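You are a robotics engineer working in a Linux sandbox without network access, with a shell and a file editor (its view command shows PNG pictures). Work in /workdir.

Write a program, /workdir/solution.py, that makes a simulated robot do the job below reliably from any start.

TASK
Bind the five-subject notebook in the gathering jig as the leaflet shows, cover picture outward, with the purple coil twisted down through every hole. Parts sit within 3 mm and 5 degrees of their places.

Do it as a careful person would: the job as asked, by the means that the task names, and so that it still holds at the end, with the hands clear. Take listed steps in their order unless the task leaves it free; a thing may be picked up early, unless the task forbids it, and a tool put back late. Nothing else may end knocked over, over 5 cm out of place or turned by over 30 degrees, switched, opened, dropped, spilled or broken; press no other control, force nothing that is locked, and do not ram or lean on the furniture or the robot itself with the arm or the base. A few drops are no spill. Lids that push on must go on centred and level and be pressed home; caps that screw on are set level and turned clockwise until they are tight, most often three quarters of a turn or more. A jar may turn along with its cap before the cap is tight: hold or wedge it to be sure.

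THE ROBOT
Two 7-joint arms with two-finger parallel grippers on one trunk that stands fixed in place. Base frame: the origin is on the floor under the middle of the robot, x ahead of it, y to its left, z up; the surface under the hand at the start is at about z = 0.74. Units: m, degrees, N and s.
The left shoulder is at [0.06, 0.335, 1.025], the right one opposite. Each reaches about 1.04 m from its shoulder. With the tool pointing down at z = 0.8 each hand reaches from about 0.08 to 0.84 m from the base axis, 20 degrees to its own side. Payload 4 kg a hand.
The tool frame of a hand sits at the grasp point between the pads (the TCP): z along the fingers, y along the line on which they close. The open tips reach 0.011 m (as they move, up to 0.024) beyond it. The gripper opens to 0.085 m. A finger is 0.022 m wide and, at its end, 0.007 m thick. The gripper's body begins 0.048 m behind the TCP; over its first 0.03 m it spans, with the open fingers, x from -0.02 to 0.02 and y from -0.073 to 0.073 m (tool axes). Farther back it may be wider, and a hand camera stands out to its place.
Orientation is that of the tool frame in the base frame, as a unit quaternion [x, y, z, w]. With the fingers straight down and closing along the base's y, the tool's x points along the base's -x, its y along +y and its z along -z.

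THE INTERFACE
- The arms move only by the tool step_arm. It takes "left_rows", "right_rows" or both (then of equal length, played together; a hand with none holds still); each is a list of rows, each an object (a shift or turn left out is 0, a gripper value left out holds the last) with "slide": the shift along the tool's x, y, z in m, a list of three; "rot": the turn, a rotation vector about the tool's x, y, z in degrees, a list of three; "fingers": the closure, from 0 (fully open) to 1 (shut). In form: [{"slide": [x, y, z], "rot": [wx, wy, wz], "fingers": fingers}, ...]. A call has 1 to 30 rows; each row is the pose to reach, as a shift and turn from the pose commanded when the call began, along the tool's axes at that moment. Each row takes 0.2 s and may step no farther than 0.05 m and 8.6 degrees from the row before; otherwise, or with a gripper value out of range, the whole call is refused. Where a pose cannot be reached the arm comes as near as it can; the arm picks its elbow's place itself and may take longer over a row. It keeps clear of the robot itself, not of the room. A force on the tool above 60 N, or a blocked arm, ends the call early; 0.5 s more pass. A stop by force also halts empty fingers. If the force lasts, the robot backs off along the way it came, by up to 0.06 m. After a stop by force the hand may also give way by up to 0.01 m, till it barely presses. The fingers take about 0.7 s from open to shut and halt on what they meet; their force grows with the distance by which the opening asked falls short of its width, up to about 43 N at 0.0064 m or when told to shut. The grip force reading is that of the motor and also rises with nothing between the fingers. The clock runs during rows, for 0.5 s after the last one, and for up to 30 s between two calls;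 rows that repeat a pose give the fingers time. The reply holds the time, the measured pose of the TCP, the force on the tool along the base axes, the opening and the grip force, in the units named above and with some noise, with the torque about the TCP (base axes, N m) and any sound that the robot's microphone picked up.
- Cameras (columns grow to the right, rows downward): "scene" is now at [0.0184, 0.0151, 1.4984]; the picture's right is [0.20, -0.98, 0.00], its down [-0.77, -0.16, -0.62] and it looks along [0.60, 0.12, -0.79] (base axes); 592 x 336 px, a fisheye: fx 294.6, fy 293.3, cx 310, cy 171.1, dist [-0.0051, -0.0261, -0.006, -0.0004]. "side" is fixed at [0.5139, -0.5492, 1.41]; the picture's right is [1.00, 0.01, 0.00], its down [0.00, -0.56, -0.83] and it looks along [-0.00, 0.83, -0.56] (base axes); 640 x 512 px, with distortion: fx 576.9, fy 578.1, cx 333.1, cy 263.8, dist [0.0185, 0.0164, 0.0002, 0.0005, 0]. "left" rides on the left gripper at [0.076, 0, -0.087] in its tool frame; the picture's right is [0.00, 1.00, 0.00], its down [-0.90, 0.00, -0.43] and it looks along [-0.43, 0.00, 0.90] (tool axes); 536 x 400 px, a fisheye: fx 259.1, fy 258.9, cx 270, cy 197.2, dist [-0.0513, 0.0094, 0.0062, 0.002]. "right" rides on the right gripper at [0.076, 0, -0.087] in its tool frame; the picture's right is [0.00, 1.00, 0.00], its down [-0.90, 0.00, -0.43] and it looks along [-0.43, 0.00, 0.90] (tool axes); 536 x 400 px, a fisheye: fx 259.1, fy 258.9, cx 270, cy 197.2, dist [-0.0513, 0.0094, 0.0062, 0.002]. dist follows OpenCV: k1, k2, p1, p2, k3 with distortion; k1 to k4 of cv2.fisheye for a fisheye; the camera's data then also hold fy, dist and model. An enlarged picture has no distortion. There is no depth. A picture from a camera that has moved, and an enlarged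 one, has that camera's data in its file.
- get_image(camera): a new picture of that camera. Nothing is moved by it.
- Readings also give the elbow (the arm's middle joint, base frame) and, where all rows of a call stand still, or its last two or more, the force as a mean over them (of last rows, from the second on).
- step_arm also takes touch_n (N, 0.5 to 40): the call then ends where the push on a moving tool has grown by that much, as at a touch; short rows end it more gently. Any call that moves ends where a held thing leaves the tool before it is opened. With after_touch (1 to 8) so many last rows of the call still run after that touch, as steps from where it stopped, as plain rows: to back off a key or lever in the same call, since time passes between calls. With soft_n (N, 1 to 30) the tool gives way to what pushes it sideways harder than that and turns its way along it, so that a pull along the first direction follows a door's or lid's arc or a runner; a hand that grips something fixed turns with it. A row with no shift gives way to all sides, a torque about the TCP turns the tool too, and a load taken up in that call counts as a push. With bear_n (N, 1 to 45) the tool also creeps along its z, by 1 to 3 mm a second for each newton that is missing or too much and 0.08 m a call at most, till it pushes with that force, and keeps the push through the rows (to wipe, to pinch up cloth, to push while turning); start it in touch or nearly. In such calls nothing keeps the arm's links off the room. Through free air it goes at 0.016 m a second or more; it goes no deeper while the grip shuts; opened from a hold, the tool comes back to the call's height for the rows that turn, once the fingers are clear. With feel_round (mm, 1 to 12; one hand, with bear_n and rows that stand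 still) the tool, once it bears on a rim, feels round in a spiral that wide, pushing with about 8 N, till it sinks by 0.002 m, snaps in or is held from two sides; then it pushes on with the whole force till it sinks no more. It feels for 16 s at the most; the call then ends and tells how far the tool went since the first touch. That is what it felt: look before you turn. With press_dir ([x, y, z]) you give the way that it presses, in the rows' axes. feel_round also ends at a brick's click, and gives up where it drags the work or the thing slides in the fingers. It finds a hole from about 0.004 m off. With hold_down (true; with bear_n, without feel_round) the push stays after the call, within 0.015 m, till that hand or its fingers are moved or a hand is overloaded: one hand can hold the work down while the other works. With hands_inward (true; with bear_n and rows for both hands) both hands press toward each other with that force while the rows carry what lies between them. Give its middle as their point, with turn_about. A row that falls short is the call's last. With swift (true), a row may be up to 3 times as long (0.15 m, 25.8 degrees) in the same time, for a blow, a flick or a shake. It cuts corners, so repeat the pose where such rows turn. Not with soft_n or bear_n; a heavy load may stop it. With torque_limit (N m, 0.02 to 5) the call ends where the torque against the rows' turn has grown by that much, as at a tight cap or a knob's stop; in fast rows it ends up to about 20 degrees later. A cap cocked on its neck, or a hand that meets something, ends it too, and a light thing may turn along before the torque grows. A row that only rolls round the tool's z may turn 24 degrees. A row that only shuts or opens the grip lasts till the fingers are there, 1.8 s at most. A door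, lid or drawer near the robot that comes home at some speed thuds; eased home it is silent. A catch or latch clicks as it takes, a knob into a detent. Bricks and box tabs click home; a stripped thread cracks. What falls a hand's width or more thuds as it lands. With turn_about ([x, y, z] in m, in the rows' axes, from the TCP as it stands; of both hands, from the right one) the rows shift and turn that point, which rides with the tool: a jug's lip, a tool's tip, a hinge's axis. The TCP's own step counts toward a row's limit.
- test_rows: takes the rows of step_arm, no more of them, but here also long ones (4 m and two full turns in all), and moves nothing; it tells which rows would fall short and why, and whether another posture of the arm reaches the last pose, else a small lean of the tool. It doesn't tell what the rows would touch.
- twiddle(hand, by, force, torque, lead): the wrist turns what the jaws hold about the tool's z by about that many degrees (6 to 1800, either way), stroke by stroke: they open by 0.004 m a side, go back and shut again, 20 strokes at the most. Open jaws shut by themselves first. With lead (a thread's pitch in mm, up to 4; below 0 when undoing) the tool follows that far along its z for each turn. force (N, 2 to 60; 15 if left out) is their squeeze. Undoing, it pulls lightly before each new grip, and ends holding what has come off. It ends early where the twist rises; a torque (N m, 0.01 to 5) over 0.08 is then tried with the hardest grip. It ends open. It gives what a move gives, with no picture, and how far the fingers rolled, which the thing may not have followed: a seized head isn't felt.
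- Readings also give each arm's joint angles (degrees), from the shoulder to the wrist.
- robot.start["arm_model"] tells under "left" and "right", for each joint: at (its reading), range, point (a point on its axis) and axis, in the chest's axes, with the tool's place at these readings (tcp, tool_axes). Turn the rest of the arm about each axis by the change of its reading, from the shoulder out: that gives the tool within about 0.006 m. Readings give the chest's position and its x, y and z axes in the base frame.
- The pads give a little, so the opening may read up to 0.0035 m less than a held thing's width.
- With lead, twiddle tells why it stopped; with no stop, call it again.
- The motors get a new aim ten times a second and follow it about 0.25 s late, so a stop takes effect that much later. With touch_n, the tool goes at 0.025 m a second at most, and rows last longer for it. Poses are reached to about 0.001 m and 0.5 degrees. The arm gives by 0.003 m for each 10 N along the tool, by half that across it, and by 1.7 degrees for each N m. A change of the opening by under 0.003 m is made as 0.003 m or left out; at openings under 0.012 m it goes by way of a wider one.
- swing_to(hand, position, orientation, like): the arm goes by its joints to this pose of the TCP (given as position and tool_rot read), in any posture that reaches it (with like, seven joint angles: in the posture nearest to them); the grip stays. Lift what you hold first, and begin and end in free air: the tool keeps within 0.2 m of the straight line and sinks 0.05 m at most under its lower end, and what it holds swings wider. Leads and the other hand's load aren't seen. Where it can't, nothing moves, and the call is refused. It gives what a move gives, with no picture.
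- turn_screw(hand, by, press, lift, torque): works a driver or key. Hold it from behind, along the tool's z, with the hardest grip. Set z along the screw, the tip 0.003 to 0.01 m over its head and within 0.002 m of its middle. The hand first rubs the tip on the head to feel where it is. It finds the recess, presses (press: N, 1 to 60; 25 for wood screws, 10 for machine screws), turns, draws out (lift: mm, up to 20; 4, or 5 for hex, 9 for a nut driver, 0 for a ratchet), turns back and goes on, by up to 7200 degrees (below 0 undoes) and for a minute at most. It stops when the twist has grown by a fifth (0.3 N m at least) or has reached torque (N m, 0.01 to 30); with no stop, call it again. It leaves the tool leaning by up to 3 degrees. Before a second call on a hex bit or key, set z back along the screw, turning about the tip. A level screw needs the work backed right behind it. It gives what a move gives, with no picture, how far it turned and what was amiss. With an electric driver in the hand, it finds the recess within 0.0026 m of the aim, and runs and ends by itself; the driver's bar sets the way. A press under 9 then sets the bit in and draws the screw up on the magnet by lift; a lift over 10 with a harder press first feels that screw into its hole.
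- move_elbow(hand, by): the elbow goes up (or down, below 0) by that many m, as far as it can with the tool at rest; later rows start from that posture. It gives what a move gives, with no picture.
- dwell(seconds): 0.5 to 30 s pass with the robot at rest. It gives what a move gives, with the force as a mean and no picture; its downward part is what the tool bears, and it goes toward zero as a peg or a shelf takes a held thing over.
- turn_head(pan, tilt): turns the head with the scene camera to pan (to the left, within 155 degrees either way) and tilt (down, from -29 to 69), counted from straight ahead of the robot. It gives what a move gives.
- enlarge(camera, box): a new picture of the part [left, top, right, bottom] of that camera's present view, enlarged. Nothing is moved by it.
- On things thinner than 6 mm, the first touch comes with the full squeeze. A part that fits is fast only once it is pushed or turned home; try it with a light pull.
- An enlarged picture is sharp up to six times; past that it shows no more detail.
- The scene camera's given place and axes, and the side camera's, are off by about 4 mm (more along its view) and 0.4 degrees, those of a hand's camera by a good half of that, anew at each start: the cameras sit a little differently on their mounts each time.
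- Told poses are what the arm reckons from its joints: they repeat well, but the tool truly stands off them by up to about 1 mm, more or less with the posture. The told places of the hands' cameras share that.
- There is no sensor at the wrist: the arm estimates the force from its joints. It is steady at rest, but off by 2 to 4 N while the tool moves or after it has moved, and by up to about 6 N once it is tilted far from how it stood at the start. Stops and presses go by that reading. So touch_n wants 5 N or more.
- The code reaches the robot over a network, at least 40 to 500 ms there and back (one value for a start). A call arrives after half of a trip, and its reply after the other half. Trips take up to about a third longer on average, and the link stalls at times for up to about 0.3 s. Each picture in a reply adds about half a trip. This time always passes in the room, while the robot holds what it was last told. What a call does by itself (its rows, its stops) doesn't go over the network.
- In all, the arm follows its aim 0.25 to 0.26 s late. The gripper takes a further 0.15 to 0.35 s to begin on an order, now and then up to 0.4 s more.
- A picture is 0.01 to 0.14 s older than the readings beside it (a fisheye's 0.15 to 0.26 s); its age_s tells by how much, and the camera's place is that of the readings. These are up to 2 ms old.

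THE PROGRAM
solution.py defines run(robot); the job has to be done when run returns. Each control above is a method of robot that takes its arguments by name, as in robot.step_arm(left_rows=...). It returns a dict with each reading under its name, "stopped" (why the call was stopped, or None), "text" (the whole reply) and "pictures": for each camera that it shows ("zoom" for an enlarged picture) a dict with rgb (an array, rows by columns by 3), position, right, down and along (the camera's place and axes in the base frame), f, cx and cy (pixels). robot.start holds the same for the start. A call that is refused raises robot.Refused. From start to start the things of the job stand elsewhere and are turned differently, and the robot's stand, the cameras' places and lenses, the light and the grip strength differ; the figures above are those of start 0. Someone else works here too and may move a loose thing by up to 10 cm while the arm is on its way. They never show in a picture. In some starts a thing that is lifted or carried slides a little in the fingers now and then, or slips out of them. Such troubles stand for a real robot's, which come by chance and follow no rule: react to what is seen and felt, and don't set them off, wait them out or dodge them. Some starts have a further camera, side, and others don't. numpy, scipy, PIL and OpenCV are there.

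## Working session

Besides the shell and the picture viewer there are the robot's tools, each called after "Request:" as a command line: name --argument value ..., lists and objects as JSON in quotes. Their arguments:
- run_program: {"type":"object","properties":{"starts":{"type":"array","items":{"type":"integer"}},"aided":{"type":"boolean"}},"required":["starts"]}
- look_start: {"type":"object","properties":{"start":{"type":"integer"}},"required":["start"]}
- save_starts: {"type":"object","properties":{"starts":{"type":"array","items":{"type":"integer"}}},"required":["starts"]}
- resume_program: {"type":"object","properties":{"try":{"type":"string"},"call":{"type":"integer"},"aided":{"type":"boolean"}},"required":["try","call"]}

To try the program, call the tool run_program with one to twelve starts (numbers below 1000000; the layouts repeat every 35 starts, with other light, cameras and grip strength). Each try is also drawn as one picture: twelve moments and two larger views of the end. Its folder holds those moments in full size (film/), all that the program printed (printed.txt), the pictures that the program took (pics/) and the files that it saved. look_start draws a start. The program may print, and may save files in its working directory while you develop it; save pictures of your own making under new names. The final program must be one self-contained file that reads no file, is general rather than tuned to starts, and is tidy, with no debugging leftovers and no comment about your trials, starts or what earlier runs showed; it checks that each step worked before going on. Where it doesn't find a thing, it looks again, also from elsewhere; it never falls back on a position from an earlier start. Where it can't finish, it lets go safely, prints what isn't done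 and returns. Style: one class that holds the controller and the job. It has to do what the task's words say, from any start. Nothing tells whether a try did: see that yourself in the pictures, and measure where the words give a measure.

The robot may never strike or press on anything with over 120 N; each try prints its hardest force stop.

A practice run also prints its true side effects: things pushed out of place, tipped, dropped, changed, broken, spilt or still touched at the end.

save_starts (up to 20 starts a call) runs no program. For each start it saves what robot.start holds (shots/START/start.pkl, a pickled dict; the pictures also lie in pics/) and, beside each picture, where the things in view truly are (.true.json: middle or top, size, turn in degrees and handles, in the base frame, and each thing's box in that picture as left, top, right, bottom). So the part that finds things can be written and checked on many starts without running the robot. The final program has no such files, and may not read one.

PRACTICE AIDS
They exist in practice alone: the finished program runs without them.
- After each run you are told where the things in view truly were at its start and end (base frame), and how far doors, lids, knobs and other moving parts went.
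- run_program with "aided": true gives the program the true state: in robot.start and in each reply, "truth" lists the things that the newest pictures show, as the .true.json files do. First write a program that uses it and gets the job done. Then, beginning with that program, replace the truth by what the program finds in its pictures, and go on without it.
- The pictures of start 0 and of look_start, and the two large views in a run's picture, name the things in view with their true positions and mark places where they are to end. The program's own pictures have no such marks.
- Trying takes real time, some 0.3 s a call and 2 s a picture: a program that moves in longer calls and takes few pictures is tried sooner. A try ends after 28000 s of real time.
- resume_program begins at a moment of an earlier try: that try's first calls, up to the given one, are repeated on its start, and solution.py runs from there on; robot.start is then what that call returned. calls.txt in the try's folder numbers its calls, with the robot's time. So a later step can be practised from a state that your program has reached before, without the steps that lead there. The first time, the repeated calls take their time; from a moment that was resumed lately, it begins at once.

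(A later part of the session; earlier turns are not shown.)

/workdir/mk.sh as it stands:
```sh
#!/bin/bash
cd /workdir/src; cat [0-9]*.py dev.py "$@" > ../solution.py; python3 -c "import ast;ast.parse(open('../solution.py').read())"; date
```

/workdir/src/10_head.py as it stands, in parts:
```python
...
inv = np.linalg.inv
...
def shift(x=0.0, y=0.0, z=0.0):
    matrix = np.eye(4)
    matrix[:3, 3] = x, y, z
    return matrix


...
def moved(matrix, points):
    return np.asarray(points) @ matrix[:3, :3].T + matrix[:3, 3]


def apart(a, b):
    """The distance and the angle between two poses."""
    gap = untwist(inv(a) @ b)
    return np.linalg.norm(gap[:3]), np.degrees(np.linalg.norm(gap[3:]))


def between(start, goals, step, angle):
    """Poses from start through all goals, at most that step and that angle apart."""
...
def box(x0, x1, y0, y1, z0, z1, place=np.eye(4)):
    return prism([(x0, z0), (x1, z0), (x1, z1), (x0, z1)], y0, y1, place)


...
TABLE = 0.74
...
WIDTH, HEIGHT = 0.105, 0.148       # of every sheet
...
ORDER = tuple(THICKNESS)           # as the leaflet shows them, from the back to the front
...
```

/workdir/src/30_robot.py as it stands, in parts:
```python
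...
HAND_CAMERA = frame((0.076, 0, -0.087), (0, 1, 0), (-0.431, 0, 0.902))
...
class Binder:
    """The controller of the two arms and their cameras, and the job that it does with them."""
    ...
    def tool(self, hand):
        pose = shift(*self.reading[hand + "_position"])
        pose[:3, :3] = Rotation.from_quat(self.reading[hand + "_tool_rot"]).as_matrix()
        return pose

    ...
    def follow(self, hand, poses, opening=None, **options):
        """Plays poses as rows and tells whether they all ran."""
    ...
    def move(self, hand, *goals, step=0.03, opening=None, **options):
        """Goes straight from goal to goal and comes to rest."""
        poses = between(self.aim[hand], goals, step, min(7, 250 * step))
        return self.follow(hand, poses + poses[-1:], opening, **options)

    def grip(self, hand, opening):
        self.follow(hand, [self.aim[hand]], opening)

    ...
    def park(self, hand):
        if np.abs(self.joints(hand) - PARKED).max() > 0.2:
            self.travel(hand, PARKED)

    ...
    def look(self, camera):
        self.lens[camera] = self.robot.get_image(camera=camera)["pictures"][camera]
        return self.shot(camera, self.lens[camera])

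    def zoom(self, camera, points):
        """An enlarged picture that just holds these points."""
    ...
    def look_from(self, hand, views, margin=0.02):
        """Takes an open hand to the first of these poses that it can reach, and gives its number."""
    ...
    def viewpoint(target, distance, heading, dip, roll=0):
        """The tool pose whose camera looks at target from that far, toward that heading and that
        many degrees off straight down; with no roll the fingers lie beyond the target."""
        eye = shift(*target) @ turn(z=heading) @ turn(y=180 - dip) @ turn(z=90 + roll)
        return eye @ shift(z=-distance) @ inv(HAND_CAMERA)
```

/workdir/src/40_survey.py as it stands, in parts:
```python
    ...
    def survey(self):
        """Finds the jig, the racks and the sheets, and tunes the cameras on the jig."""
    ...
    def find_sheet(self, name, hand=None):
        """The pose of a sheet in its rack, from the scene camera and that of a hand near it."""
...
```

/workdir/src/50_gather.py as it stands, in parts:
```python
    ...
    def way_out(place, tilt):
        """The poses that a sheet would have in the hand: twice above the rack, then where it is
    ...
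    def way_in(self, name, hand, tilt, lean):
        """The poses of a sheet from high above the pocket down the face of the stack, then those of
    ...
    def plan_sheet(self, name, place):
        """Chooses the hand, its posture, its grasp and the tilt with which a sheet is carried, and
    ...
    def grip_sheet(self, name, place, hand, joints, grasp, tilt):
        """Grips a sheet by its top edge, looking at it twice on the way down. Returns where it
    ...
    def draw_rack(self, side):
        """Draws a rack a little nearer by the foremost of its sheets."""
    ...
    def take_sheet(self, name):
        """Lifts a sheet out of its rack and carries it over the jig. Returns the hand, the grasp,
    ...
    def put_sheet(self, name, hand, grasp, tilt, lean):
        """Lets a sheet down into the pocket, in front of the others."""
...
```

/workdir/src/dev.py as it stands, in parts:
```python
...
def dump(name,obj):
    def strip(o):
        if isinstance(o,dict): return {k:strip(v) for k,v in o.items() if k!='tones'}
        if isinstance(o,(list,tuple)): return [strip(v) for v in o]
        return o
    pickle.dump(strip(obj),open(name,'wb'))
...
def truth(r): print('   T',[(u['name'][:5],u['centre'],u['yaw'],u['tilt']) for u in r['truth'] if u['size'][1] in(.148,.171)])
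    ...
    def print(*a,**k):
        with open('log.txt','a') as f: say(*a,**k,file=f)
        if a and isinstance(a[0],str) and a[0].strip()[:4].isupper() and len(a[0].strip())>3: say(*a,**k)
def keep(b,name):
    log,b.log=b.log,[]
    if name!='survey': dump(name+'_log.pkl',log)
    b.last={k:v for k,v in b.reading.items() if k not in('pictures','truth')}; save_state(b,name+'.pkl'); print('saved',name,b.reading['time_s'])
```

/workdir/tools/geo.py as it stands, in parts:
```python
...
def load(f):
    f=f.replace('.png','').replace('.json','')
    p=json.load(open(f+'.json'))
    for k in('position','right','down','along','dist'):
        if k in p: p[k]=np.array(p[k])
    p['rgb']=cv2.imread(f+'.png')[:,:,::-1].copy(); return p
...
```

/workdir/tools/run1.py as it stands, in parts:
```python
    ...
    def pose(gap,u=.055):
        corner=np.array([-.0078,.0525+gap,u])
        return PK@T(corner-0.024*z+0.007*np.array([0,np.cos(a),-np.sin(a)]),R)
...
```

View /workdir/v/a.png

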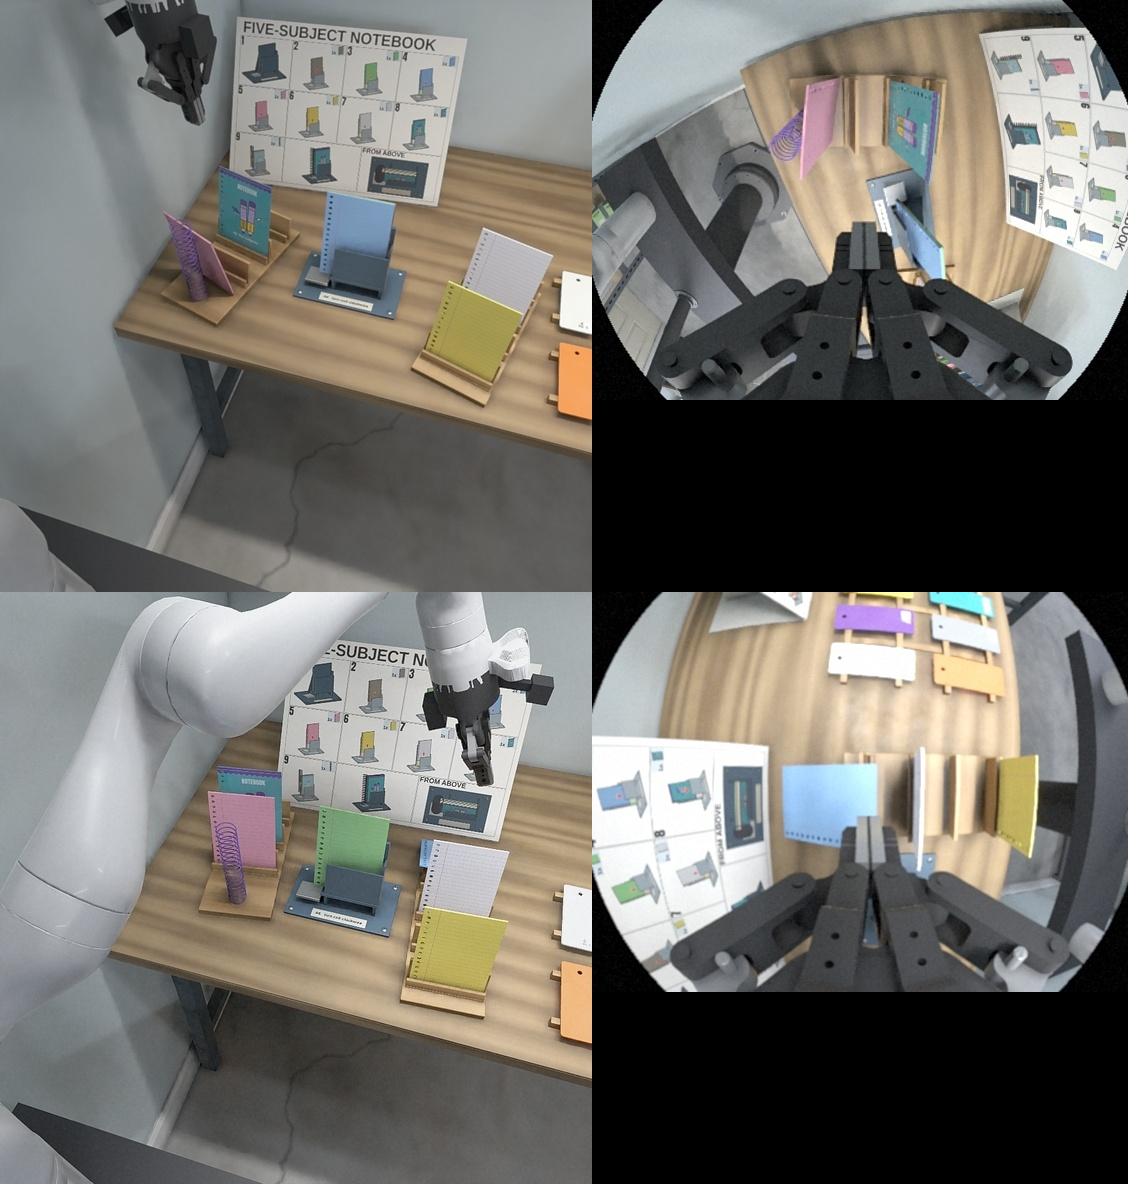

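```bash
cd /workdir && python3 - <<'E'
import glob,re,numpy as np
for f in sorted(glob.glob('runs/0*/log.txt')):
    if int(f[5:8])<33: continue
    L=open(f).read().split('\n'); out=[]; plan=None; srch=0; sv=False
    for l in L:
        if l.startswith('plan'): plan=l.split(' [')[0]
        if l.startswith('saved survey'): sv=True
        if l.startswith('search') and sv: out.append(l[:50])
        if l.startswith('MISSED'): out.append(l)
        if l.startswith(' held'):
            v=np.array(re.findall(r'-?\d+\.?\d*',l),float)
            if abs(v[2])>2.5 or abs(v[0])>3.5 or abs(v[4])>3: out.append('%s %s'%(plan,v[[0,2,4,6]]))
    if out: print(f[5:-8],out)
E
grep -h 'LOST coil' runs/0*/log.txt | wc -l
```

```text
033_start40 ['plan back board left 0 1 15 [0.51 3.87 0.09 0.89]', 'plan white left 0 1 15 [ 1.25 -2.51  0.25  0.79]', 'plan cover left 0 1 15 [0.41 5.73 0.24 0.89]']
033_start44 ['plan back board left 0 1 15 [-1.25 -2.53 -0.06  0.74]', 'plan green left 0 1 15 [-1.95 -2.96  0.19  0.77]', 'plan pink left 0 1 15 [-0.64 -2.87  0.18  0.74]', 'plan yellow left 0 1 15 [-1.84 -2.76  0.04  0.76]', 'plan white left 5 1 15 [-0.47  3.45  0.16  0.78]']
033_start48 ['plan back board left 0 1 15 [ 0.99 -2.71 -0.29  0.81]', 'plan blue left 10 1 15 [ 0.38 -2.92 -0.05  0.81]', 'plan pink left 0 1 15 [ 2.27 -2.91  0.01  0.78]']
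034_start37 ['plan pink left 5 -1 15 [-0.43  5.62 -0.08  0.9 ]', 'plan yellow left 10 1 30 [-0.63  3.31  0.27  0.91]', 'plan cover right -60 1 15 [-2.61  2.99 -0.18  0.83]']
034_start46 ['plan yellow left 0 -1 30 [-1.19  2.86 -0.19  0.8 ]']
034_start47 ['plan white left 45 -1 30 [ 4.32 -0.19 -0.17  0.95]']
034_start54 ['plan white left 22 -1 15 [3.75 0.53 0.22 0.92]']
035_start51 ['plan pink left 0 1 15 [2.14 4.07 0.27 0.84]']
035_start71 ['plan blue right -45 1 15 [ 0.61 -2.65 -0.15  0.86]']
035_start75 ['plan back board left 0 1 15 [-1.65  6.7  -0.54  0.82]', 'search left 0.66 [610.35 460.19 740.     0.     0.', 'plan blue left 10 1 15 [0.61 8.47 0.68 0.84]']
035_start78 ['plan blue left 22 -1 15 [-4.49  7.95 -0.16  0.94]']
035_start82 ['plan blue right -45 1 15 [-4.    2.62  0.37  0.95]', 'plan yellow left 5 1 30 [0.29 5.46 0.21 0.91]']
036_start110 ['plan white left 0 1 15 [-0.46  3.31  0.11  0.83]']
036_start112 ['plan white left 0 1 15 [-1.94  4.3   0.18  0.93]']
036_start114 ['search left 0.7 [564.67 466.69 740.     0.     0. ']
036_start122 ['search right 0.73 [614.07  23.39 740.     0.     0']
036_start85 ['plan pink left 0 1 15 [ 1.22  4.21 -0.02  0.89]', 'plan cover left 0 1 15 [-0.89  2.97 -0.01  0.88]']
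036_start86 ['plan green left 0 1 15 [-0.07  9.71  0.02  0.8 ]']
039_start144 ['search left 0.75 [618.59 345.99 740.     0.     0.', 'plan white right -30 1 30 [ 0.36 -3.38  0.17  0.91]']
039_start145 ['plan green left 0 1 30 [-1.05  4.32 -0.1   0.84]']
039_start148 ['search right 0.61 [577.33 -35.43 740.     0.     0', 'search right 0.63 [575.29 -34.3  740.     0.     0', 'search right 0.63 [575.11 -34.22 740.     0.     0']
039_start152 ['search left 0.47 [640.62 351.84 740.     0.     0.', 'search left 0.46 [641.8  350.75 740.     0.     0.', 'search left 0.46 [641.83 350.65 740.     0.     0.']
039_start155 ['plan blue left 15 1 15 [-0.2  -2.81 -0.26  0.85]', 'plan white left 10 1 15 [ 0.74 -3.05 -0.04  0.81]']
039_start157 ['search left 0.69 [612.4 422.7 740.    0.    0.   -']
0
```

```bash
cd /workdir && cat > src/z3.py <<'E'

def drop(b,name,rng):
    while True:
        place=b.find_sheet(name); plan=b.plan_sheet(name,place)
        if plan is None: b.draw_rack(b.waiting[name][0]); continue
        hand,joints,grasp,tilt,lean=plan
        place=b.grip_sheet(name,place,hand,joints,grasp,tilt)
        if place is not None: break
    poses=[pose@grasp for pose in b.way_out(place,tilt)[2:]+b.way_in(name,hand,tilt,lean)[:2]]
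    rows=(between(poses[0],poses[1:2],0.006,7)+between(poses[1],poses[2:3],0.015,7)+between(poses[2],poses[3:],0.03,7))
    r=int(rng.integers(9,13) if rng.random()<.65 else rng.integers(13,len(rows)-3))
    b.follow(hand,rows[:r]+rows[r-1:r]); b.grip(hand,0.005)
    print('DROP',name,hand,r,len(rows),b.reading[hand+'_position'])
    return hand,grasp

def run(robot):
    b=Binder(robot); b.survey(); seed=int(abs(b.jig[0,3]*1e7+b.racks['left'][0,3]*1e6)); rng=np.random.default_rng(seed)
    pair=[(0,1),(2,3),(2,3),(4,6),(5,6),(0,1)][seed%6]
    for k,name in enumerate(ORDER[:pair[1]+1]):
        if k not in pair:
            if k>pair[0]: continue
            for _ in range(8):
                plan=b.take_sheet(name)
                if plan: break
            b.put_sheet(name,*plan); continue
        hand,grasp=drop(b,name,rng); lost=b.tool(hand)@inv(grasp); keep(b,'lost%d'%k)
        b.grip(hand,0.042); b.move(hand,shift(z=max(0,1.0-b.aim[hand][2,3]))@b.aim[hand])
        middle=np.r_[moved(lost,(0,0,HEIGHT/2))[:2],TABLE+.04]; region=middle+box(-.17,.17,-.15,.15,-.04,.12)
        views=[b.viewpoint(middle,0.33,heading,dip,roll) for heading,dip in ((0,5),(0,30),(45,30),(-45,30),(90,30),(-90,30),(135,20),(-135,20)) for roll in (0,60,-60,120,-120,180)]
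        used,shots=[],[]
        for _ in range(4):
            views.sort(key=lambda view:sum(1/(1+apart(view@HAND_CAMERA,old@HAND_CAMERA)[0]*400) for old in used))
            n=b.look_from(hand,views,0.035); used.append(views[n]); del views[:n+1]; shots.append(b.look(hand))
        b.park(hand); shots.append(b.zoom('scene',region))
        T=robot.get_image(camera='scene')['truth']+robot.get_image(camera=hand)['truth']
        dump('fall%d.pkl'%k,dict(shots=shots,truth=T,name=name,lost=lost,hand=hand)); b.note(shots,[]); b.truth()
E
./mk.sh z3.py
```

```text
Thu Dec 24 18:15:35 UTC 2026
```

Request:
run_program --starts '[175,176,177,178,179,180,181,182,183,184,185,186]' --aided true

```text
start 175: the program ran to its end; ended at 284 s after 101 calls; force stops 0; side effects: none; picture: runs/040_start175/film.png
truly, at the start (base frame, m): back board middle [0.539, -0.028, 0.829], turned -98.0 degrees; punched section middle [0.708, 0.351, 0.829], turned -95.0 degrees; punched section middle [0.662, -0.044, 0.829], turned -98.0 degrees; punched section middle [0.585, 0.362, 0.829], turned -95.0 degrees; punched section middle [0.477, -0.02, 0.829], turned -98.0 degrees; punched section middle [0.6, -0.036, 0.829], turned -98.0 degrees; front cover middle [0.647, 0.356, 0.829], turned -95.0 degrees; short binding coil middle [0.509, 0.369, 0.837], turned -95.0 degrees; sample board middle [0.513, -0.228, 0.755], turned -90.0 degrees; collating rack middle [0.56, -0.031, 0.77], turned -98.0 degrees; sample board middle [0.513, -0.31, 0.755], turned -90.0 degrees; drying rack middle [0.591, -0.31, 0.747], turned -90.0 degrees; sample board middle [0.669, -0.228, 0.755], turned -91.0 degrees; sample board middle [0.513, -0.392, 0.755], turned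 -91.0 degrees; sample board middle [0.669, -0.31, 0.755], turned -89.0 degrees
truly, at the end (base frame, m): back board middle [0.533, -0.027, 0.81], turned -98.0 degrees; punched section middle [0.659, 0.361, 0.826], turned -86.0 degrees; punched section middle [0.662, -0.044, 0.829], turned -98.0 degrees; punched section middle [0.585, 0.362, 0.829], turned -95.0 degrees; punched section middle [0.478, -0.02, 0.829], turned -98.0 degrees; punched section middle [0.6, -0.036, 0.829], turned -98.0 degrees; front cover middle [0.637, 0.358, 0.83], turned -95.0 degrees; short binding coil middle [0.509, 0.369, 0.837], turned -95.0 degrees; sample board middle [0.513, -0.31, 0.755], turned -90.0 degrees; sample board middle [0.513, -0.392, 0.755], turned -91.0 degrees; sample board middle [0.513, -0.228, 0.755], turned -90.0 degrees; back cover middle [0.483, -0.52, 0.774], turned 180.0 degrees; cover rest middle [0.483, -0.52, 0.747], turned -90.0 degrees
DROP back board left 12 22 [0.5247, -0.0242, 1.0946]
DROP green left 12 24 [0.6946, 0.3463, 1.0939]

start 176: the program ran to its end; ended at 462 s after 198 calls; force stops 0; side effects: none; picture: runs/040_start176/film.png
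truly, at the start (base frame, m): back board middle [0.597, 0.011, 0.829], turned -106.0 degrees; punched section middle [0.722, 0.453, 0.829], turned -59.0 degrees; punched section middle [0.716, -0.023, 0.829], turned -106.0 degrees; punched section middle [0.616, 0.39, 0.829], turned -59.0 degrees; punched section middle [0.537, 0.028, 0.829], turned -106.0 degrees; punched section middle [0.656, -0.006, 0.829], turned -106.0 degrees; front cover middle [0.669, 0.422, 0.829], turned -59.0 degrees; short binding coil middle [0.551, 0.351, 0.837], turned -59.0 degrees; collating rack middle [0.634, 0.401, 0.78], turned -59.0 degrees; sample board middle [0.563, -0.178, 0.755], turned -90.0 degrees; sample board middle [0.563, -0.26, 0.755], turned -90.0 degrees; collating rack middle [0.617, 0.005, 0.77], turned -106.0 degrees; drying rack middle [0.641, -0.26, 0.747], turned -90.0 degrees; sample board middle [0.563, -0.342, 0.755], turned -91.0 degrees
truly, at the end (base frame, m): back board middle [0.67, 0.19, 0.843], turned -90.0 degrees; punched section middle [0.668, 0.191, 0.843], turned -90.0 degrees; punched section middle [0.665, 0.191, 0.844], turned -90.0 degrees; punched section middle [0.663, 0.192, 0.844], turned -90.0 degrees; punched section middle [0.66, 0.192, 0.845], turned -90.0 degrees; punched section middle [0.578, 0.032, 0.802], turned -104.0 degrees; front cover middle [0.688, 0.404, 0.805], turned -60.0 degrees; short binding coil middle [0.551, 0.351, 0.837], turned -59.0 degrees; back cover middle [0.533, -0.47, 0.774], turned 180.0 degrees; sample board middle [0.563, -0.342, 0.755], turned -91.0 degrees; cover rest middle [0.533, -0.47, 0.747], turned -90.0 degrees; sample board middle [0.563, -0.26, 0.755], turned -90.0 degrees
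DROP white left 9 23 [0.6268, 0.0069, 1.0157]
DROP cover left 9 23 [0.6416, 0.4065, 1.0165]

start 177: the program ran to its end; ended at 349 s after 145 calls; force stops 0; side effects: none; picture: runs/040_start177/film.png
truly, at the start (base frame, m): back board middle [0.661, -0.08, 0.829], turned -105.0 degrees; punched section middle [0.713, 0.353, 0.829], turned -96.0 degrees; punched section middle [0.78, -0.111, 0.829], turned -105.0 degrees; punched section middle [0.59, 0.366, 0.829], turned -96.0 degrees; punched section middle [0.6, -0.064, 0.829], turned -105.0 degrees; punched section middle [0.72, -0.095, 0.829], turned -105.0 degrees; front cover middle [0.651, 0.359, 0.829], turned -96.0 degrees; short binding coil middle [0.514, 0.374, 0.837], turned -96.0 degrees; collating rack middle [0.611, 0.364, 0.78], turned -96.0 degrees; sample board middle [0.563, -0.228, 0.755], turned -90.0 degrees; sample board middle [0.563, -0.31, 0.755], turned -90.0 degrees; sample board middle [0.563, -0.392, 0.755], turned -91.0 degrees; drying rack middle [0.641, -0.31, 0.747], turned -90.0 degrees; collating rack middle [0.681, -0.085, 0.77], turned -105.0 degrees
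truly, at the end (base frame, m): back board middle [0.67, 0.14, 0.843], turned -90.0 degrees; punched section middle [0.668, 0.143, 0.843], turned -90.0 degrees; punched section middle [0.823, -0.107, 0.778], turned -105.0 degrees; punched section middle [0.585, 0.374, 0.811], turned -96.0 degrees; punched section middle [0.6, -0.064, 0.829], turned -105.0 degrees; punched section middle [0.72, -0.095, 0.829], turned -105.0 degrees; front cover middle [0.651, 0.359, 0.829], turned -96.0 degrees; short binding coil middle [0.514, 0.374, 0.837], turned -96.0 degrees; sample board middle [0.563, -0.31, 0.755], turned -90.0 degrees; sample board middle [0.563, -0.392, 0.755], turned -91.0 degrees
MISSED green
DROP blue right 13 26 [0.752, -0.0985, 1.0888]
DROP pink left 9 24 [0.5876, 0.3661, 1.0191]

start 178: the program ran to its end; ended at 400 s after 194 calls; force stops 0; side effects: none; picture: runs/040_start178/film.png
truly, at the start (base frame, m): back board middle [0.607, -0.021, 0.829], turned -90.0 degrees; punched section middle [0.688, 0.379, 0.829], turned -95.0 degrees; punched section middle [0.731, -0.022, 0.829], turned -90.0 degrees; punched section middle [0.564, 0.389, 0.829], turned -95.0 degrees; punched section middle [0.545, -0.021, 0.829], turned -90.0 degrees; punched section middle [0.669, -0.022, 0.829], turned -90.0 degrees; front cover middle [0.626, 0.384, 0.829], turned -95.0 degrees; short binding coil middle [0.489, 0.395, 0.837], turned -95.0 degrees; sample board middle [0.513, -0.178, 0.755], turned -90.0 degrees; sample board middle [0.513, -0.26, 0.755], turned -90.0 degrees; collating rack middle [0.628, -0.022, 0.77], turned -90.0 degrees; drying rack middle [0.591, -0.26, 0.747], turned -90.0 degrees; sample board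 middle [0.669, -0.178, 0.755], turned -91.0 degrees; sample board middle [0.513, -0.342, 0.755], turned -91.0 degrees; collating rack middle [0.585, 0.387, 0.78], turned -95.0 degrees; sample board middle [0.669, -0.26, 0.755], turned -89.0 degrees
truly, at the end (base frame, m): back board middle [0.62, 0.191, 0.843], turned -90.0 degrees; punched section middle [0.618, 0.19, 0.843], turned -90.0 degrees; punched section middle [0.615, 0.189, 0.844], turned -90.0 degrees; punched section middle [0.613, 0.189, 0.844], turned -90.0 degrees; punched section middle [0.611, 0.189, 0.845], turned -90.0 degrees; punched section middle [0.489, 0.082, 0.749], turned -27.0 degrees; front cover middle [0.735, 0.384, 0.776], turned -95.0 degrees; short binding coil middle [0.489, 0.395, 0.837], turned -95.0 degrees; sample board middle [0.513, -0.342, 0.755], turned -91.0 degrees; back cover middle [0.483, -0.47, 0.774], turned 180.0 degrees; sample board middle [0.513, -0.26, 0.755], turned -90.0 degrees; cover rest middle [0.483, -0.47, 0.747], turned -90.0 degrees; sample board middle [0.513, -0.178, 0.755], turned -90.0 degrees
DROP white left 17 24 [0.6106, 0.12, 1.0983]
DROP cover left 9 23 [0.6225, 0.3813, 1.0194]

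start 179: the program ran to its end; ended at 464 s after 197 calls; force stops 0; side effects: none; picture: runs/040_start179/film.png
truly, at the start (base frame, m): back board middle [0.632, -0.105, 0.829], turned -93.0 degrees; punched section middle [0.716, 0.315, 0.829], turned -107.0 degrees; punched section middle [0.756, -0.111, 0.829], turned -93.0 degrees; punched section middle [0.598, 0.352, 0.829], turned -107.0 degrees; punched section middle [0.57, -0.102, 0.829], turned -93.0 degrees; punched section middle [0.694, -0.108, 0.829], turned -93.0 degrees; front cover middle [0.657, 0.334, 0.829], turned -107.0 degrees; short binding coil middle [0.525, 0.375, 0.837], turned -108.0 degrees; sample board middle [0.513, -0.228, 0.755], turned -90.0 degrees; sample board middle [0.513, -0.31, 0.755], turned -90.0 degrees; sample board middle [0.513, -0.392, 0.755], turned -91.0 degrees; drying rack middle [0.591, -0.31, 0.747], turned -90.0 degrees; collating rack middle [0.653, -0.106, 0.77], turned -93.0 degrees; sample board middle [0.669, -0.228, 0.755], turned -91.0 degrees; sample board middle [0.669, -0.31, 0.755], turned -89.0 degrees
truly, at the end (base frame, m): back board middle [0.62, 0.142, 0.843], turned -90.0 degrees; punched section middle [0.618, 0.14, 0.843], turned -90.0 degrees; punched section middle [0.615, 0.142, 0.844], turned -90.0 degrees; punched section middle [0.613, 0.141, 0.844], turned -90.0 degrees; punched section middle [0.611, 0.142, 0.845], turned -90.0 degrees; punched section middle [0.735, -0.149, 0.802], turned -106.0 degrees; front cover middle [0.592, 0.354, 0.81], turned -107.0 degrees; short binding coil middle [0.525, 0.375, 0.837], turned -108.0 degrees; sample board middle [0.513, -0.31, 0.755], turned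 -90.0 degrees; sample board middle [0.513, -0.392, 0.755], turned -91.0 degrees; sample board middle [0.513, -0.228, 0.755], turned -90.0 degrees; back cover middle [0.483, -0.52, 0.774], turned 180.0 degrees; cover rest middle [0.483, -0.52, 0.747], turned -90.0 degrees
DROP white left 12 25 [0.6828, -0.091, 1.0881]
DROP cover left 11 23 [0.6474, 0.3341, 1.0698]

start 180: the program ran to its end; ended at 243 s after 102 calls; force stops 0; side effects: none; picture: runs/040_start180/film.png
truly, at the start (base frame, m): back board middle [0.567, 0.05, 0.829], turned -74.0 degrees; punched section middle [0.714, 0.475, 0.829], turned -82.0 degrees; punched section middle [0.686, 0.084, 0.829], turned -74.0 degrees; punched section middle [0.591, 0.456, 0.829], turned -82.0 degrees; punched section middle [0.507, 0.033, 0.829], turned -74.0 degrees; punched section middle [0.626, 0.067, 0.829], turned -74.0 degrees; front cover middle [0.653, 0.466, 0.829], turned -82.0 degrees; short binding coil middle [0.516, 0.445, 0.837], turned -82.0 degrees; sample board middle [0.513, -0.128, 0.755], turned -90.0 degrees; collating rack middle [0.612, 0.46, 0.78], turned -82.0 degrees; sample board middle [0.513, -0.21, 0.755], turned -90.0 degrees; collating rack middle [0.587, 0.056, 0.77], turned -74.0 degrees; drying rack middle [0.591, -0.21, 0.747], turned -90.0 degrees; sample board middle [0.513, -0.292, 0.755], turned -91.0 degrees; sample board middle [0.669, -0.128, 0.755], turned -91.0 degrees; sample board middle [0.669, -0.21, 0.755], turned -89.0 degrees
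truly, at the end (base frame, m): back board middle [0.529, 0.042, 0.834], turned -74.0 degrees; punched section middle [0.705, 0.473, 0.798], turned -82.0 degrees; punched section middle [0.686, 0.084, 0.829], turned -74.0 degrees; punched section middle [0.591, 0.456, 0.829], turned -82.0 degrees; punched section middle [0.498, 0.03, 0.83], turned -74.0 degrees; punched section middle [0.626, 0.067, 0.829], turned -74.0 degrees; front cover middle [0.653, 0.466, 0.829], turned -82.0 degrees; short binding coil middle [0.516, 0.445, 0.837], turned -82.0 degrees; back cover middle [0.483, -0.42, 0.774], turned 180.0 degrees; cover rest middle [0.483, -0.42, 0.747], turned -90.0 degrees; sample board middle [0.513, -0.292, 0.755], turned -91.0 degrees; sample board middle [0.513, -0.21, 0.755], turned -90.0 degrees
DROP back board left 11 23 [0.5565, 0.0485, 1.0702]
DROP green left 12 25 [0.662, 0.4672, 1.0863]

start 181: the program crashed; ended at 204 s after 79 calls; force stops 0; side effects: none; picture: runs/040_start181/film.png
truly, at the start (base frame, m): back board middle [0.565, -0.041, 0.829], turned -82.0 degrees; punched section middle [0.619, 0.389, 0.829], turned -81.0 degrees; punched section middle [0.688, -0.024, 0.829], turned -82.0 degrees; punched section middle [0.497, 0.369, 0.829], turned -81.0 degrees; punched section middle [0.504, -0.05, 0.829], turned -82.0 degrees; punched section middle [0.627, -0.032, 0.829], turned -82.0 degrees; front cover middle [0.559, 0.379, 0.829], turned -81.0 degrees; short binding coil middle [0.422, 0.357, 0.837], turned -81.0 degrees; sample board middle [0.463, -0.178, 0.755], turned -90.0 degrees; sample board middle [0.463, -0.26, 0.755], turned -90.0 degrees; drying rack middle [0.541, -0.26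, 0.747], turned -90.0 degrees; collating rack middle [0.518, 0.372, 0.78], turned -81.0 degrees; sample board middle [0.619, -0.178, 0.755], turned -91.0 degrees; collating rack middle [0.586, -0.038, 0.77], turned -82.0 degrees; sample board middle [0.463, -0.342, 0.755], turned -91.0 degrees; sample board middle [0.619, -0.26, 0.755], turned -89.0 degrees
truly, at the end (base frame, m): back board middle [0.565, 0.191, 0.843], turned -90.0 degrees; punched section middle [0.432, 0.17, 0.744], turned -100.0 degrees; punched section middle [0.688, -0.024, 0.829], turned -82.0 degrees; punched section middle [0.497, 0.369, 0.829], turned -81.0 degrees; punched section middle [0.504, -0.05, 0.829], turned -82.0 degrees; punched section middle [0.627, -0.032, 0.829], turned -82.0 degrees; front cover middle [0.559, 0.379, 0.829], turned -81.0 degrees; short binding coil middle [0.422, 0.357, 0.837], turned -81.0 degrees; collating rack middle [0.518, 0.372, 0.78], turned -81.0 degrees; leaflet middle [0.854, 0.163, 0.873], turned -97.0 degrees; collating rack middle [0.586, -0.038, 0.77], turned -82.0 degrees; sample board middle [0.463, -0.342, 0.755], turned -91.0 degrees; sample board middle [0.463, -0.26, 0.755], turned -90.0 degrees; back cover middle [0.433, -0.47, 0.774], turned 180.0 degrees; cover rest middle [0.433, -0.47, 0.747], turned -90.0 degrees; sample board middle [0.463, -0.178, 0.755], turned -90.0 degrees
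LOST green
Traceback (most recent call last):
  File "solution.py", line 1672, in run
    plan=b.take_sheet(name)
  File "solution.py", line 1057, in take_sheet
    place = self.find_sheet(name)
  File "solution.py", line 952, in find_sheet
    raise Setback("the %s sheet is not in its rack" % name)
<run_path>.Setback: the green sheet is not in its rack

start 182: the program ran to its end; ended at 310 s after 140 calls; force stops 0; side effects: none; picture: runs/040_start182/film.png
truly, at the start (base frame, m): back board middle [0.483, -0.037, 0.829], turned -89.0 degrees; punched section middle [0.69, 0.301, 0.829], turned -102.0 degrees; punched section middle [0.607, -0.035, 0.829], turned -89.0 degrees; punched section middle [0.569, 0.327, 0.829], turned -102.0 degrees; punched section middle [0.421, -0.037, 0.829], turned -89.0 degrees; punched section middle [0.545, -0.036, 0.829], turned -89.0 degrees; front cover middle [0.63, 0.314, 0.829], turned -102.0 degrees; short binding coil middle [0.494, 0.342, 0.837], turned -102.0 degrees; collating rack middle [0.59, 0.322, 0.78], turned -102.0 degrees; collating rack middle [0.504, -0.036, 0.77], turned -89.0 degrees; sample board middle [0.463, -0.228, 0.755], turned -90.0 degrees; sample board middle [0.619, -0.228, 0.755], turned -91.0 degrees; sample board middle [0.463, -0.31, 0.755], turned -90.0 degrees; drying rack middle [0.541, -0.31, 0.747], turned -90.0 degrees
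truly, at the end (base frame, m): back board middle [0.569, 0.141, 0.843], turned -90.0 degrees; punched section middle [0.567, 0.142, 0.844], turned -90.0 degrees; punched section middle [0.569, -0.032, 0.834], turned -89.0 degrees; punched section middle [0.524, 0.345, 0.825], turned -106.0 degrees; punched section middle [0.421, -0.037, 0.829], turned -89.0 degrees; punched section middle [0.536, -0.036, 0.83], turned -89.0 degrees; front cover middle [0.63, 0.314, 0.829], turned -102.0 degrees; short binding coil middle [0.495, 0.343, 0.837], turned -102.0 degrees; sample board middle [0.463, -0.31, 0.755], turned -90.0 degrees; sample board middle [0.463, -0.392, 0.755], turned -91.0 degrees; sample board middle [0.463, -0.228, 0.755], turned -90.0 degrees; back cover middle [0.433, -0.52, 0.774], turned 180.0 degrees; cover rest middle [0.433, -0.52, 0.747], turned -90.0 degrees; drying rack middle [0.541, -0.31, 0.747], turned -90.0 degrees
DROP blue left 11 23 [0.5968, -0.0302, 1.0694]
DROP pink left 12 23 [0.5539, 0.3282, 1.095]

start 183: the program ran to its end; ended at 396 s after 196 calls; force stops 0; side effects: none; picture: runs/040_start183/film.png
truly, at the start (base frame, m): back board middle [0.552, -0.036, 0.829], turned -87.0 degrees; punched section middle [0.747, 0.337, 0.829], turned -81.0 degrees; punched section middle [0.676, -0.029, 0.829], turned -87.0 degrees; punched section middle [0.624, 0.318, 0.829], turned -81.0 degrees; punched section middle [0.49, -0.04, 0.829], turned -87.0 degrees; punched section middle [0.614, -0.032, 0.829], turned -87.0 degrees; front cover middle [0.686, 0.327, 0.829], turned -81.0 degrees; short binding coil middle [0.549, 0.307, 0.837], turned -82.0 degrees; collating rack middle [0.645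, 0.321, 0.78], turned -81.0 degrees; collating rack middle [0.573, -0.035, 0.77], turned -87.0 degrees; sample board middle [0.513, -0.228, 0.755], turned -90.0 degrees; sample board middle [0.513, -0.31, 0.755], turned -90.0 degrees; sample board middle [0.669, -0.228, 0.755], turned -91.0 degrees
truly, at the end (base frame, m): back board middle [0.62, 0.141, 0.843], turned -90.0 degrees; punched section middle [0.618, 0.139, 0.843], turned -90.0 degrees; punched section middle [0.615, 0.141, 0.844], turned -90.0 degrees; punched section middle [0.613, 0.141, 0.844], turned -90.0 degrees; punched section middle [0.61, 0.143, 0.845], turned -90.0 degrees; punched section middle [0.65, -0.06, 0.802], turned -101.0 degrees; front cover middle [0.694, 0.329, 0.805], turned -82.0 degrees; short binding coil middle [0.549, 0.307, 0.837], turned -82.0 degrees; sample board middle [0.513, -0.31, 0.755], turned -90.0 degrees; sample board middle [0.513, -0.392, 0.755], turned -91.0 degrees; sample board middle [0.513, -0.228, 0.755], turned -90.0 degrees; back cover middle [0.483, -0.52, 0.774], turned 180.0 degrees; cover rest middle [0.483, -0.52, 0.747], turned -90.0 degrees
DROP white left 12 22 [0.6, -0.0298, 1.0951]
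DROP cover left 12 23 [0.6714, 0.3248, 1.0952]

start 184: the program ran to its end; ended at 379 s after 201 calls; force stops 0; side effects: none; picture: runs/040_start184/film.png
truly, at the start (base frame, m): back board middle [0.571, 0.011, 0.829], turned -81.0 degrees; punched section middle [0.665, 0.439, 0.829], turned -105.0 degrees; punched section middle [0.693, 0.03, 0.829], turned -81.0 degrees; punched section middle [0.546, 0.472, 0.829], turned -105.0 degrees; punched section middle [0.509, 0.002, 0.829], turned -81.0 degrees; punched section middle [0.632, 0.021, 0.829], turned -81.0 degrees; front cover middle [0.606, 0.456, 0.829], turned -105.0 degrees; short binding coil middle [0.472, 0.491, 0.837], turned -105.0 degrees; sample board middle [0.463, -0.128, 0.755], turned -90.0 degrees; sample board middle [0.463, -0.21, 0.755], turned -90.0 degrees; drying rack middle [0.541, -0.21, 0.747], turned -90.0 degrees; sample board middle [0.619, -0.128, 0.755], turned -91.0 degrees; sample board middle [0.463, -0.292, 0.755], turned -91.0 degrees; collating rack middle [0.592, 0.014, 0.77], turned -81.0 degrees; sample board middle [0.619, -0.21, 0.755], turned -89.0 degrees; collating rack middle [0.566, 0.466, 0.78], turned -105.0 degrees
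truly, at the end (base frame, m): back board middle [0.57, 0.242, 0.843], turned -90.0 degrees; punched section middle [0.568, 0.241, 0.843], turned -90.0 degrees; punched section middle [0.566, 0.239, 0.844], turned -90.0 degrees; punched section middle [0.563, 0.242, 0.844], turned -90.0 degrees; punched section middle [0.561, 0.241, 0.845], turned -90.0 degrees; punched section middle [0.548, 0.008, 0.802], turned -81.0 degrees; front cover middle [0.585, 0.469, 0.801], turned -109.0 degrees; short binding coil middle [0.472, 0.491, 0.837], turned -105.0 degrees; back cover middle [0.433, -0.42, 0.774], turned 180.0 degrees; cover rest middle [0.433, -0.42, 0.747], turned -90.0 degrees; sample board middle [0.463, -0.292, 0.755], turned -91.0 degrees; sample board middle [0.463, -0.21, 0.755], turned -90.0 degrees; sample board middle [0.463, -0.128, 0.755], turned -90.0 degrees; sample board middle [0.463, -0.548, 0.755], turned -90.0 degrees; drying rack middle [0.541, -0.21, 0.747], turned -90.0 degrees
MISSED green
DROP white left 10 24 [0.6255, 0.0211, 1.0443]
DROP cover left 10 24 [0.5982, 0.4558, 1.0449]

start 185: the program ran to its end; ended at 400 s after 193 calls; force stops 0; side effects: nb yellow on the floor; picture: runs/040_start185/film.png
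truly, at the start (base frame, m): back board middle [0.555, -0.065, 0.829], turned -82.0 degrees; punched section middle [0.737, 0.319, 0.829], turned -100.0 degrees; punched section middle [0.677, -0.047, 0.829], turned -82.0 degrees; punched section middle [0.615, 0.341, 0.829], turned -100.0 degrees; punched section middle [0.493, -0.074, 0.829], turned -82.0 degrees; punched section middle [0.616, -0.056, 0.829], turned -82.0 degrees; front cover middle [0.676, 0.33, 0.829], turned -100.0 degrees; short binding coil middle [0.54, 0.355, 0.837], turned -100.0 degrees; sample board middle [0.513, -0.228, 0.755], turned -90.0 degrees; collating rack middle [0.576, -0.062, 0.77], turned -82.0 degrees; sample board middle [0.513, -0.31, 0.755], turned -90.0 degrees; sample board middle [0.669, -0.228, 0.755], turned -91.0 degrees; drying rack middle [0.591, -0.31, 0.747], turned -90.0 degrees; sample board middle [0.669, -0.31, 0.755], turned -89.0 degrees; sample board middle [0.513, -0.392, 0.755], turned -91.0 degrees; sample board middle [0.669, -0.392, 0.755], turned -91.0 degrees
truly, at the end (base frame, m): back board middle [0.618, 0.141, 0.843], turned -90.0 degrees; punched section middle [0.616, 0.142, 0.844], turned -90.0 degrees; punched section middle [0.614, 0.141, 0.844], turned -90.0 degrees; punched section middle [0.611, 0.144, 0.845], turned -90.0 degrees; punched section middle [0.356, 0.116, 0.001], turned -24.0 degrees; punched section middle [0.616, -0.056, 0.829], turned -82.0 degrees; front cover middle [0.61, 0.344, 0.81], turned -100.0 degrees; short binding coil middle [0.54, 0.355, 0.837], turned -100.0 degrees; sample board middle [0.513, -0.31, 0.755], turned -90.0 degrees; sample board middle [0.513, -0.392, 0.755], turned -91.0 degrees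; sample board middle [0.513, -0.228, 0.755], turned -90.0 degrees; back cover middle [0.483, -0.52, 0.774], turned 180.0 degrees; cover rest middle [0.483, -0.52, 0.747], turned -90.0 degrees
LOST pink
DROP yellow left 11 25 [0.4831, -0.0746, 1.0703]
DROP cover left 11 23 [0.666, 0.3304, 1.07]

start 186: the program ran to its end; ended at 271 s after 138 calls; force stops 0; side effects: none; picture: runs/040_start186/film.png
truly, at the start (base frame, m): back board middle [0.62, -0.02, 0.829], turned -63.0 degrees; punched section middle [0.753, 0.354, 0.829], turned -111.0 degrees; punched section middle [0.73, 0.037, 0.829], turned -63.0 degrees; punched section middle [0.638, 0.398, 0.829], turned -111.0 degrees; punched section middle [0.564, -0.048, 0.829], turned -63.0 degrees; punched section middle [0.675, 0.008, 0.829], turned -63.0 degrees; front cover middle [0.696, 0.376, 0.829], turned -111.0 degrees; short binding coil middle [0.567, 0.425, 0.837], turned -111.0 degrees; collating rack middle [0.658, 0.391, 0.78], turned -111.0 degrees; sample board middle [0.563, -0.178, 0.755], turned -90.0 degrees; sample board middle [0.563, -0.26, 0.755], turned -90.0 degrees; collating rack middle [0.638, -0.01, 0.77], turned -63.0 degrees; sample board middle [0.563, -0.342, 0.755], turned -91.0 degrees; drying rack middle [0.641, -0.26, 0.747], turned -90.0 degrees
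truly, at the end (base frame, m): back board middle [0.668, 0.191, 0.843], turned -90.0 degrees; punched section middle [0.666, 0.194, 0.844], turned -90.0 degrees; punched section middle [0.738, 0.103, 0.779], turned -57.0 degrees; punched section middle [0.63, 0.394, 0.811], turned -111.0 degrees; punched section middle [0.564, -0.048, 0.829], turned -63.0 degrees; punched section middle [0.675, 0.008, 0.829], turned -63.0 degrees; front cover middle [0.696, 0.376, 0.829], turned -111.0 degrees; short binding coil middle [0.567, 0.425, 0.837], turned -111.0 degrees; back cover middle [0.533, -0.47, 0.774], turned 180.0 degrees; sample board middle [0.563, -0.342, 0.755], turned -91.0 degrees; sample board middle [0.563, -0.26, 0.755], turned -90.0 degrees; cover rest middle [0.533, -0.47, 0.747], turned -90.0 degrees
DROP blue left 13 23 [0.7025, 0.0611, 1.0948]
DROP pink left 13 24 [0.6252, 0.3757, 1.0958]
```

```bash
cd /workdir; grep -A1 '^LOST' runs/040_start18[15]/log.txt | cut -c1-200; python3 - <<'E'
import glob,pickle,cv2,numpy as np
ims=[]
for f in sorted(glob.glob('runs/040_*/fall*.pkl')):
    d=pickle.load(open(f,'rb')); im=cv2.resize(d['shots'][-1]['rgb'][:,:,::-1],(320,320),interpolation=cv2.INTER_AREA)
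    cv2.putText(im,f[14:17]+' '+d['name'],(3,14),0,.5,(0,0,255),1); ims.append(im)
ims+=[0*ims[0]]*(-len(ims)%6)
cv2.imwrite('v/a.png',np.concatenate([np.concatenate(ims[k:k+6],1) for k in range(0,len(ims),6)],0))
E
```

```text
runs/040_start181/log.txt:LOST green
runs/040_start181/log.txt-lost l 192.4 [0.5615, 0.1921, 1.0276] F [-0.5, -0.5, 3.6] T [0.09, -0.08, -0.09] w 0.0 j7 -106.2 stopped in row 23 (left hand): the held thing left the tool; the commanded po
--
runs/040_start185/log.txt:LOST pink
runs/040_start185/log.txt-lost l 246.4 [0.6172, 0.3398, 0.9816] F [0.5, 1.0, 1.7] T [-0.18, 0.02, 0.03] w 0.0 j7 -78.2 stopped in row 8 (left hand): the held thing left the tool; the commanded pose is
```

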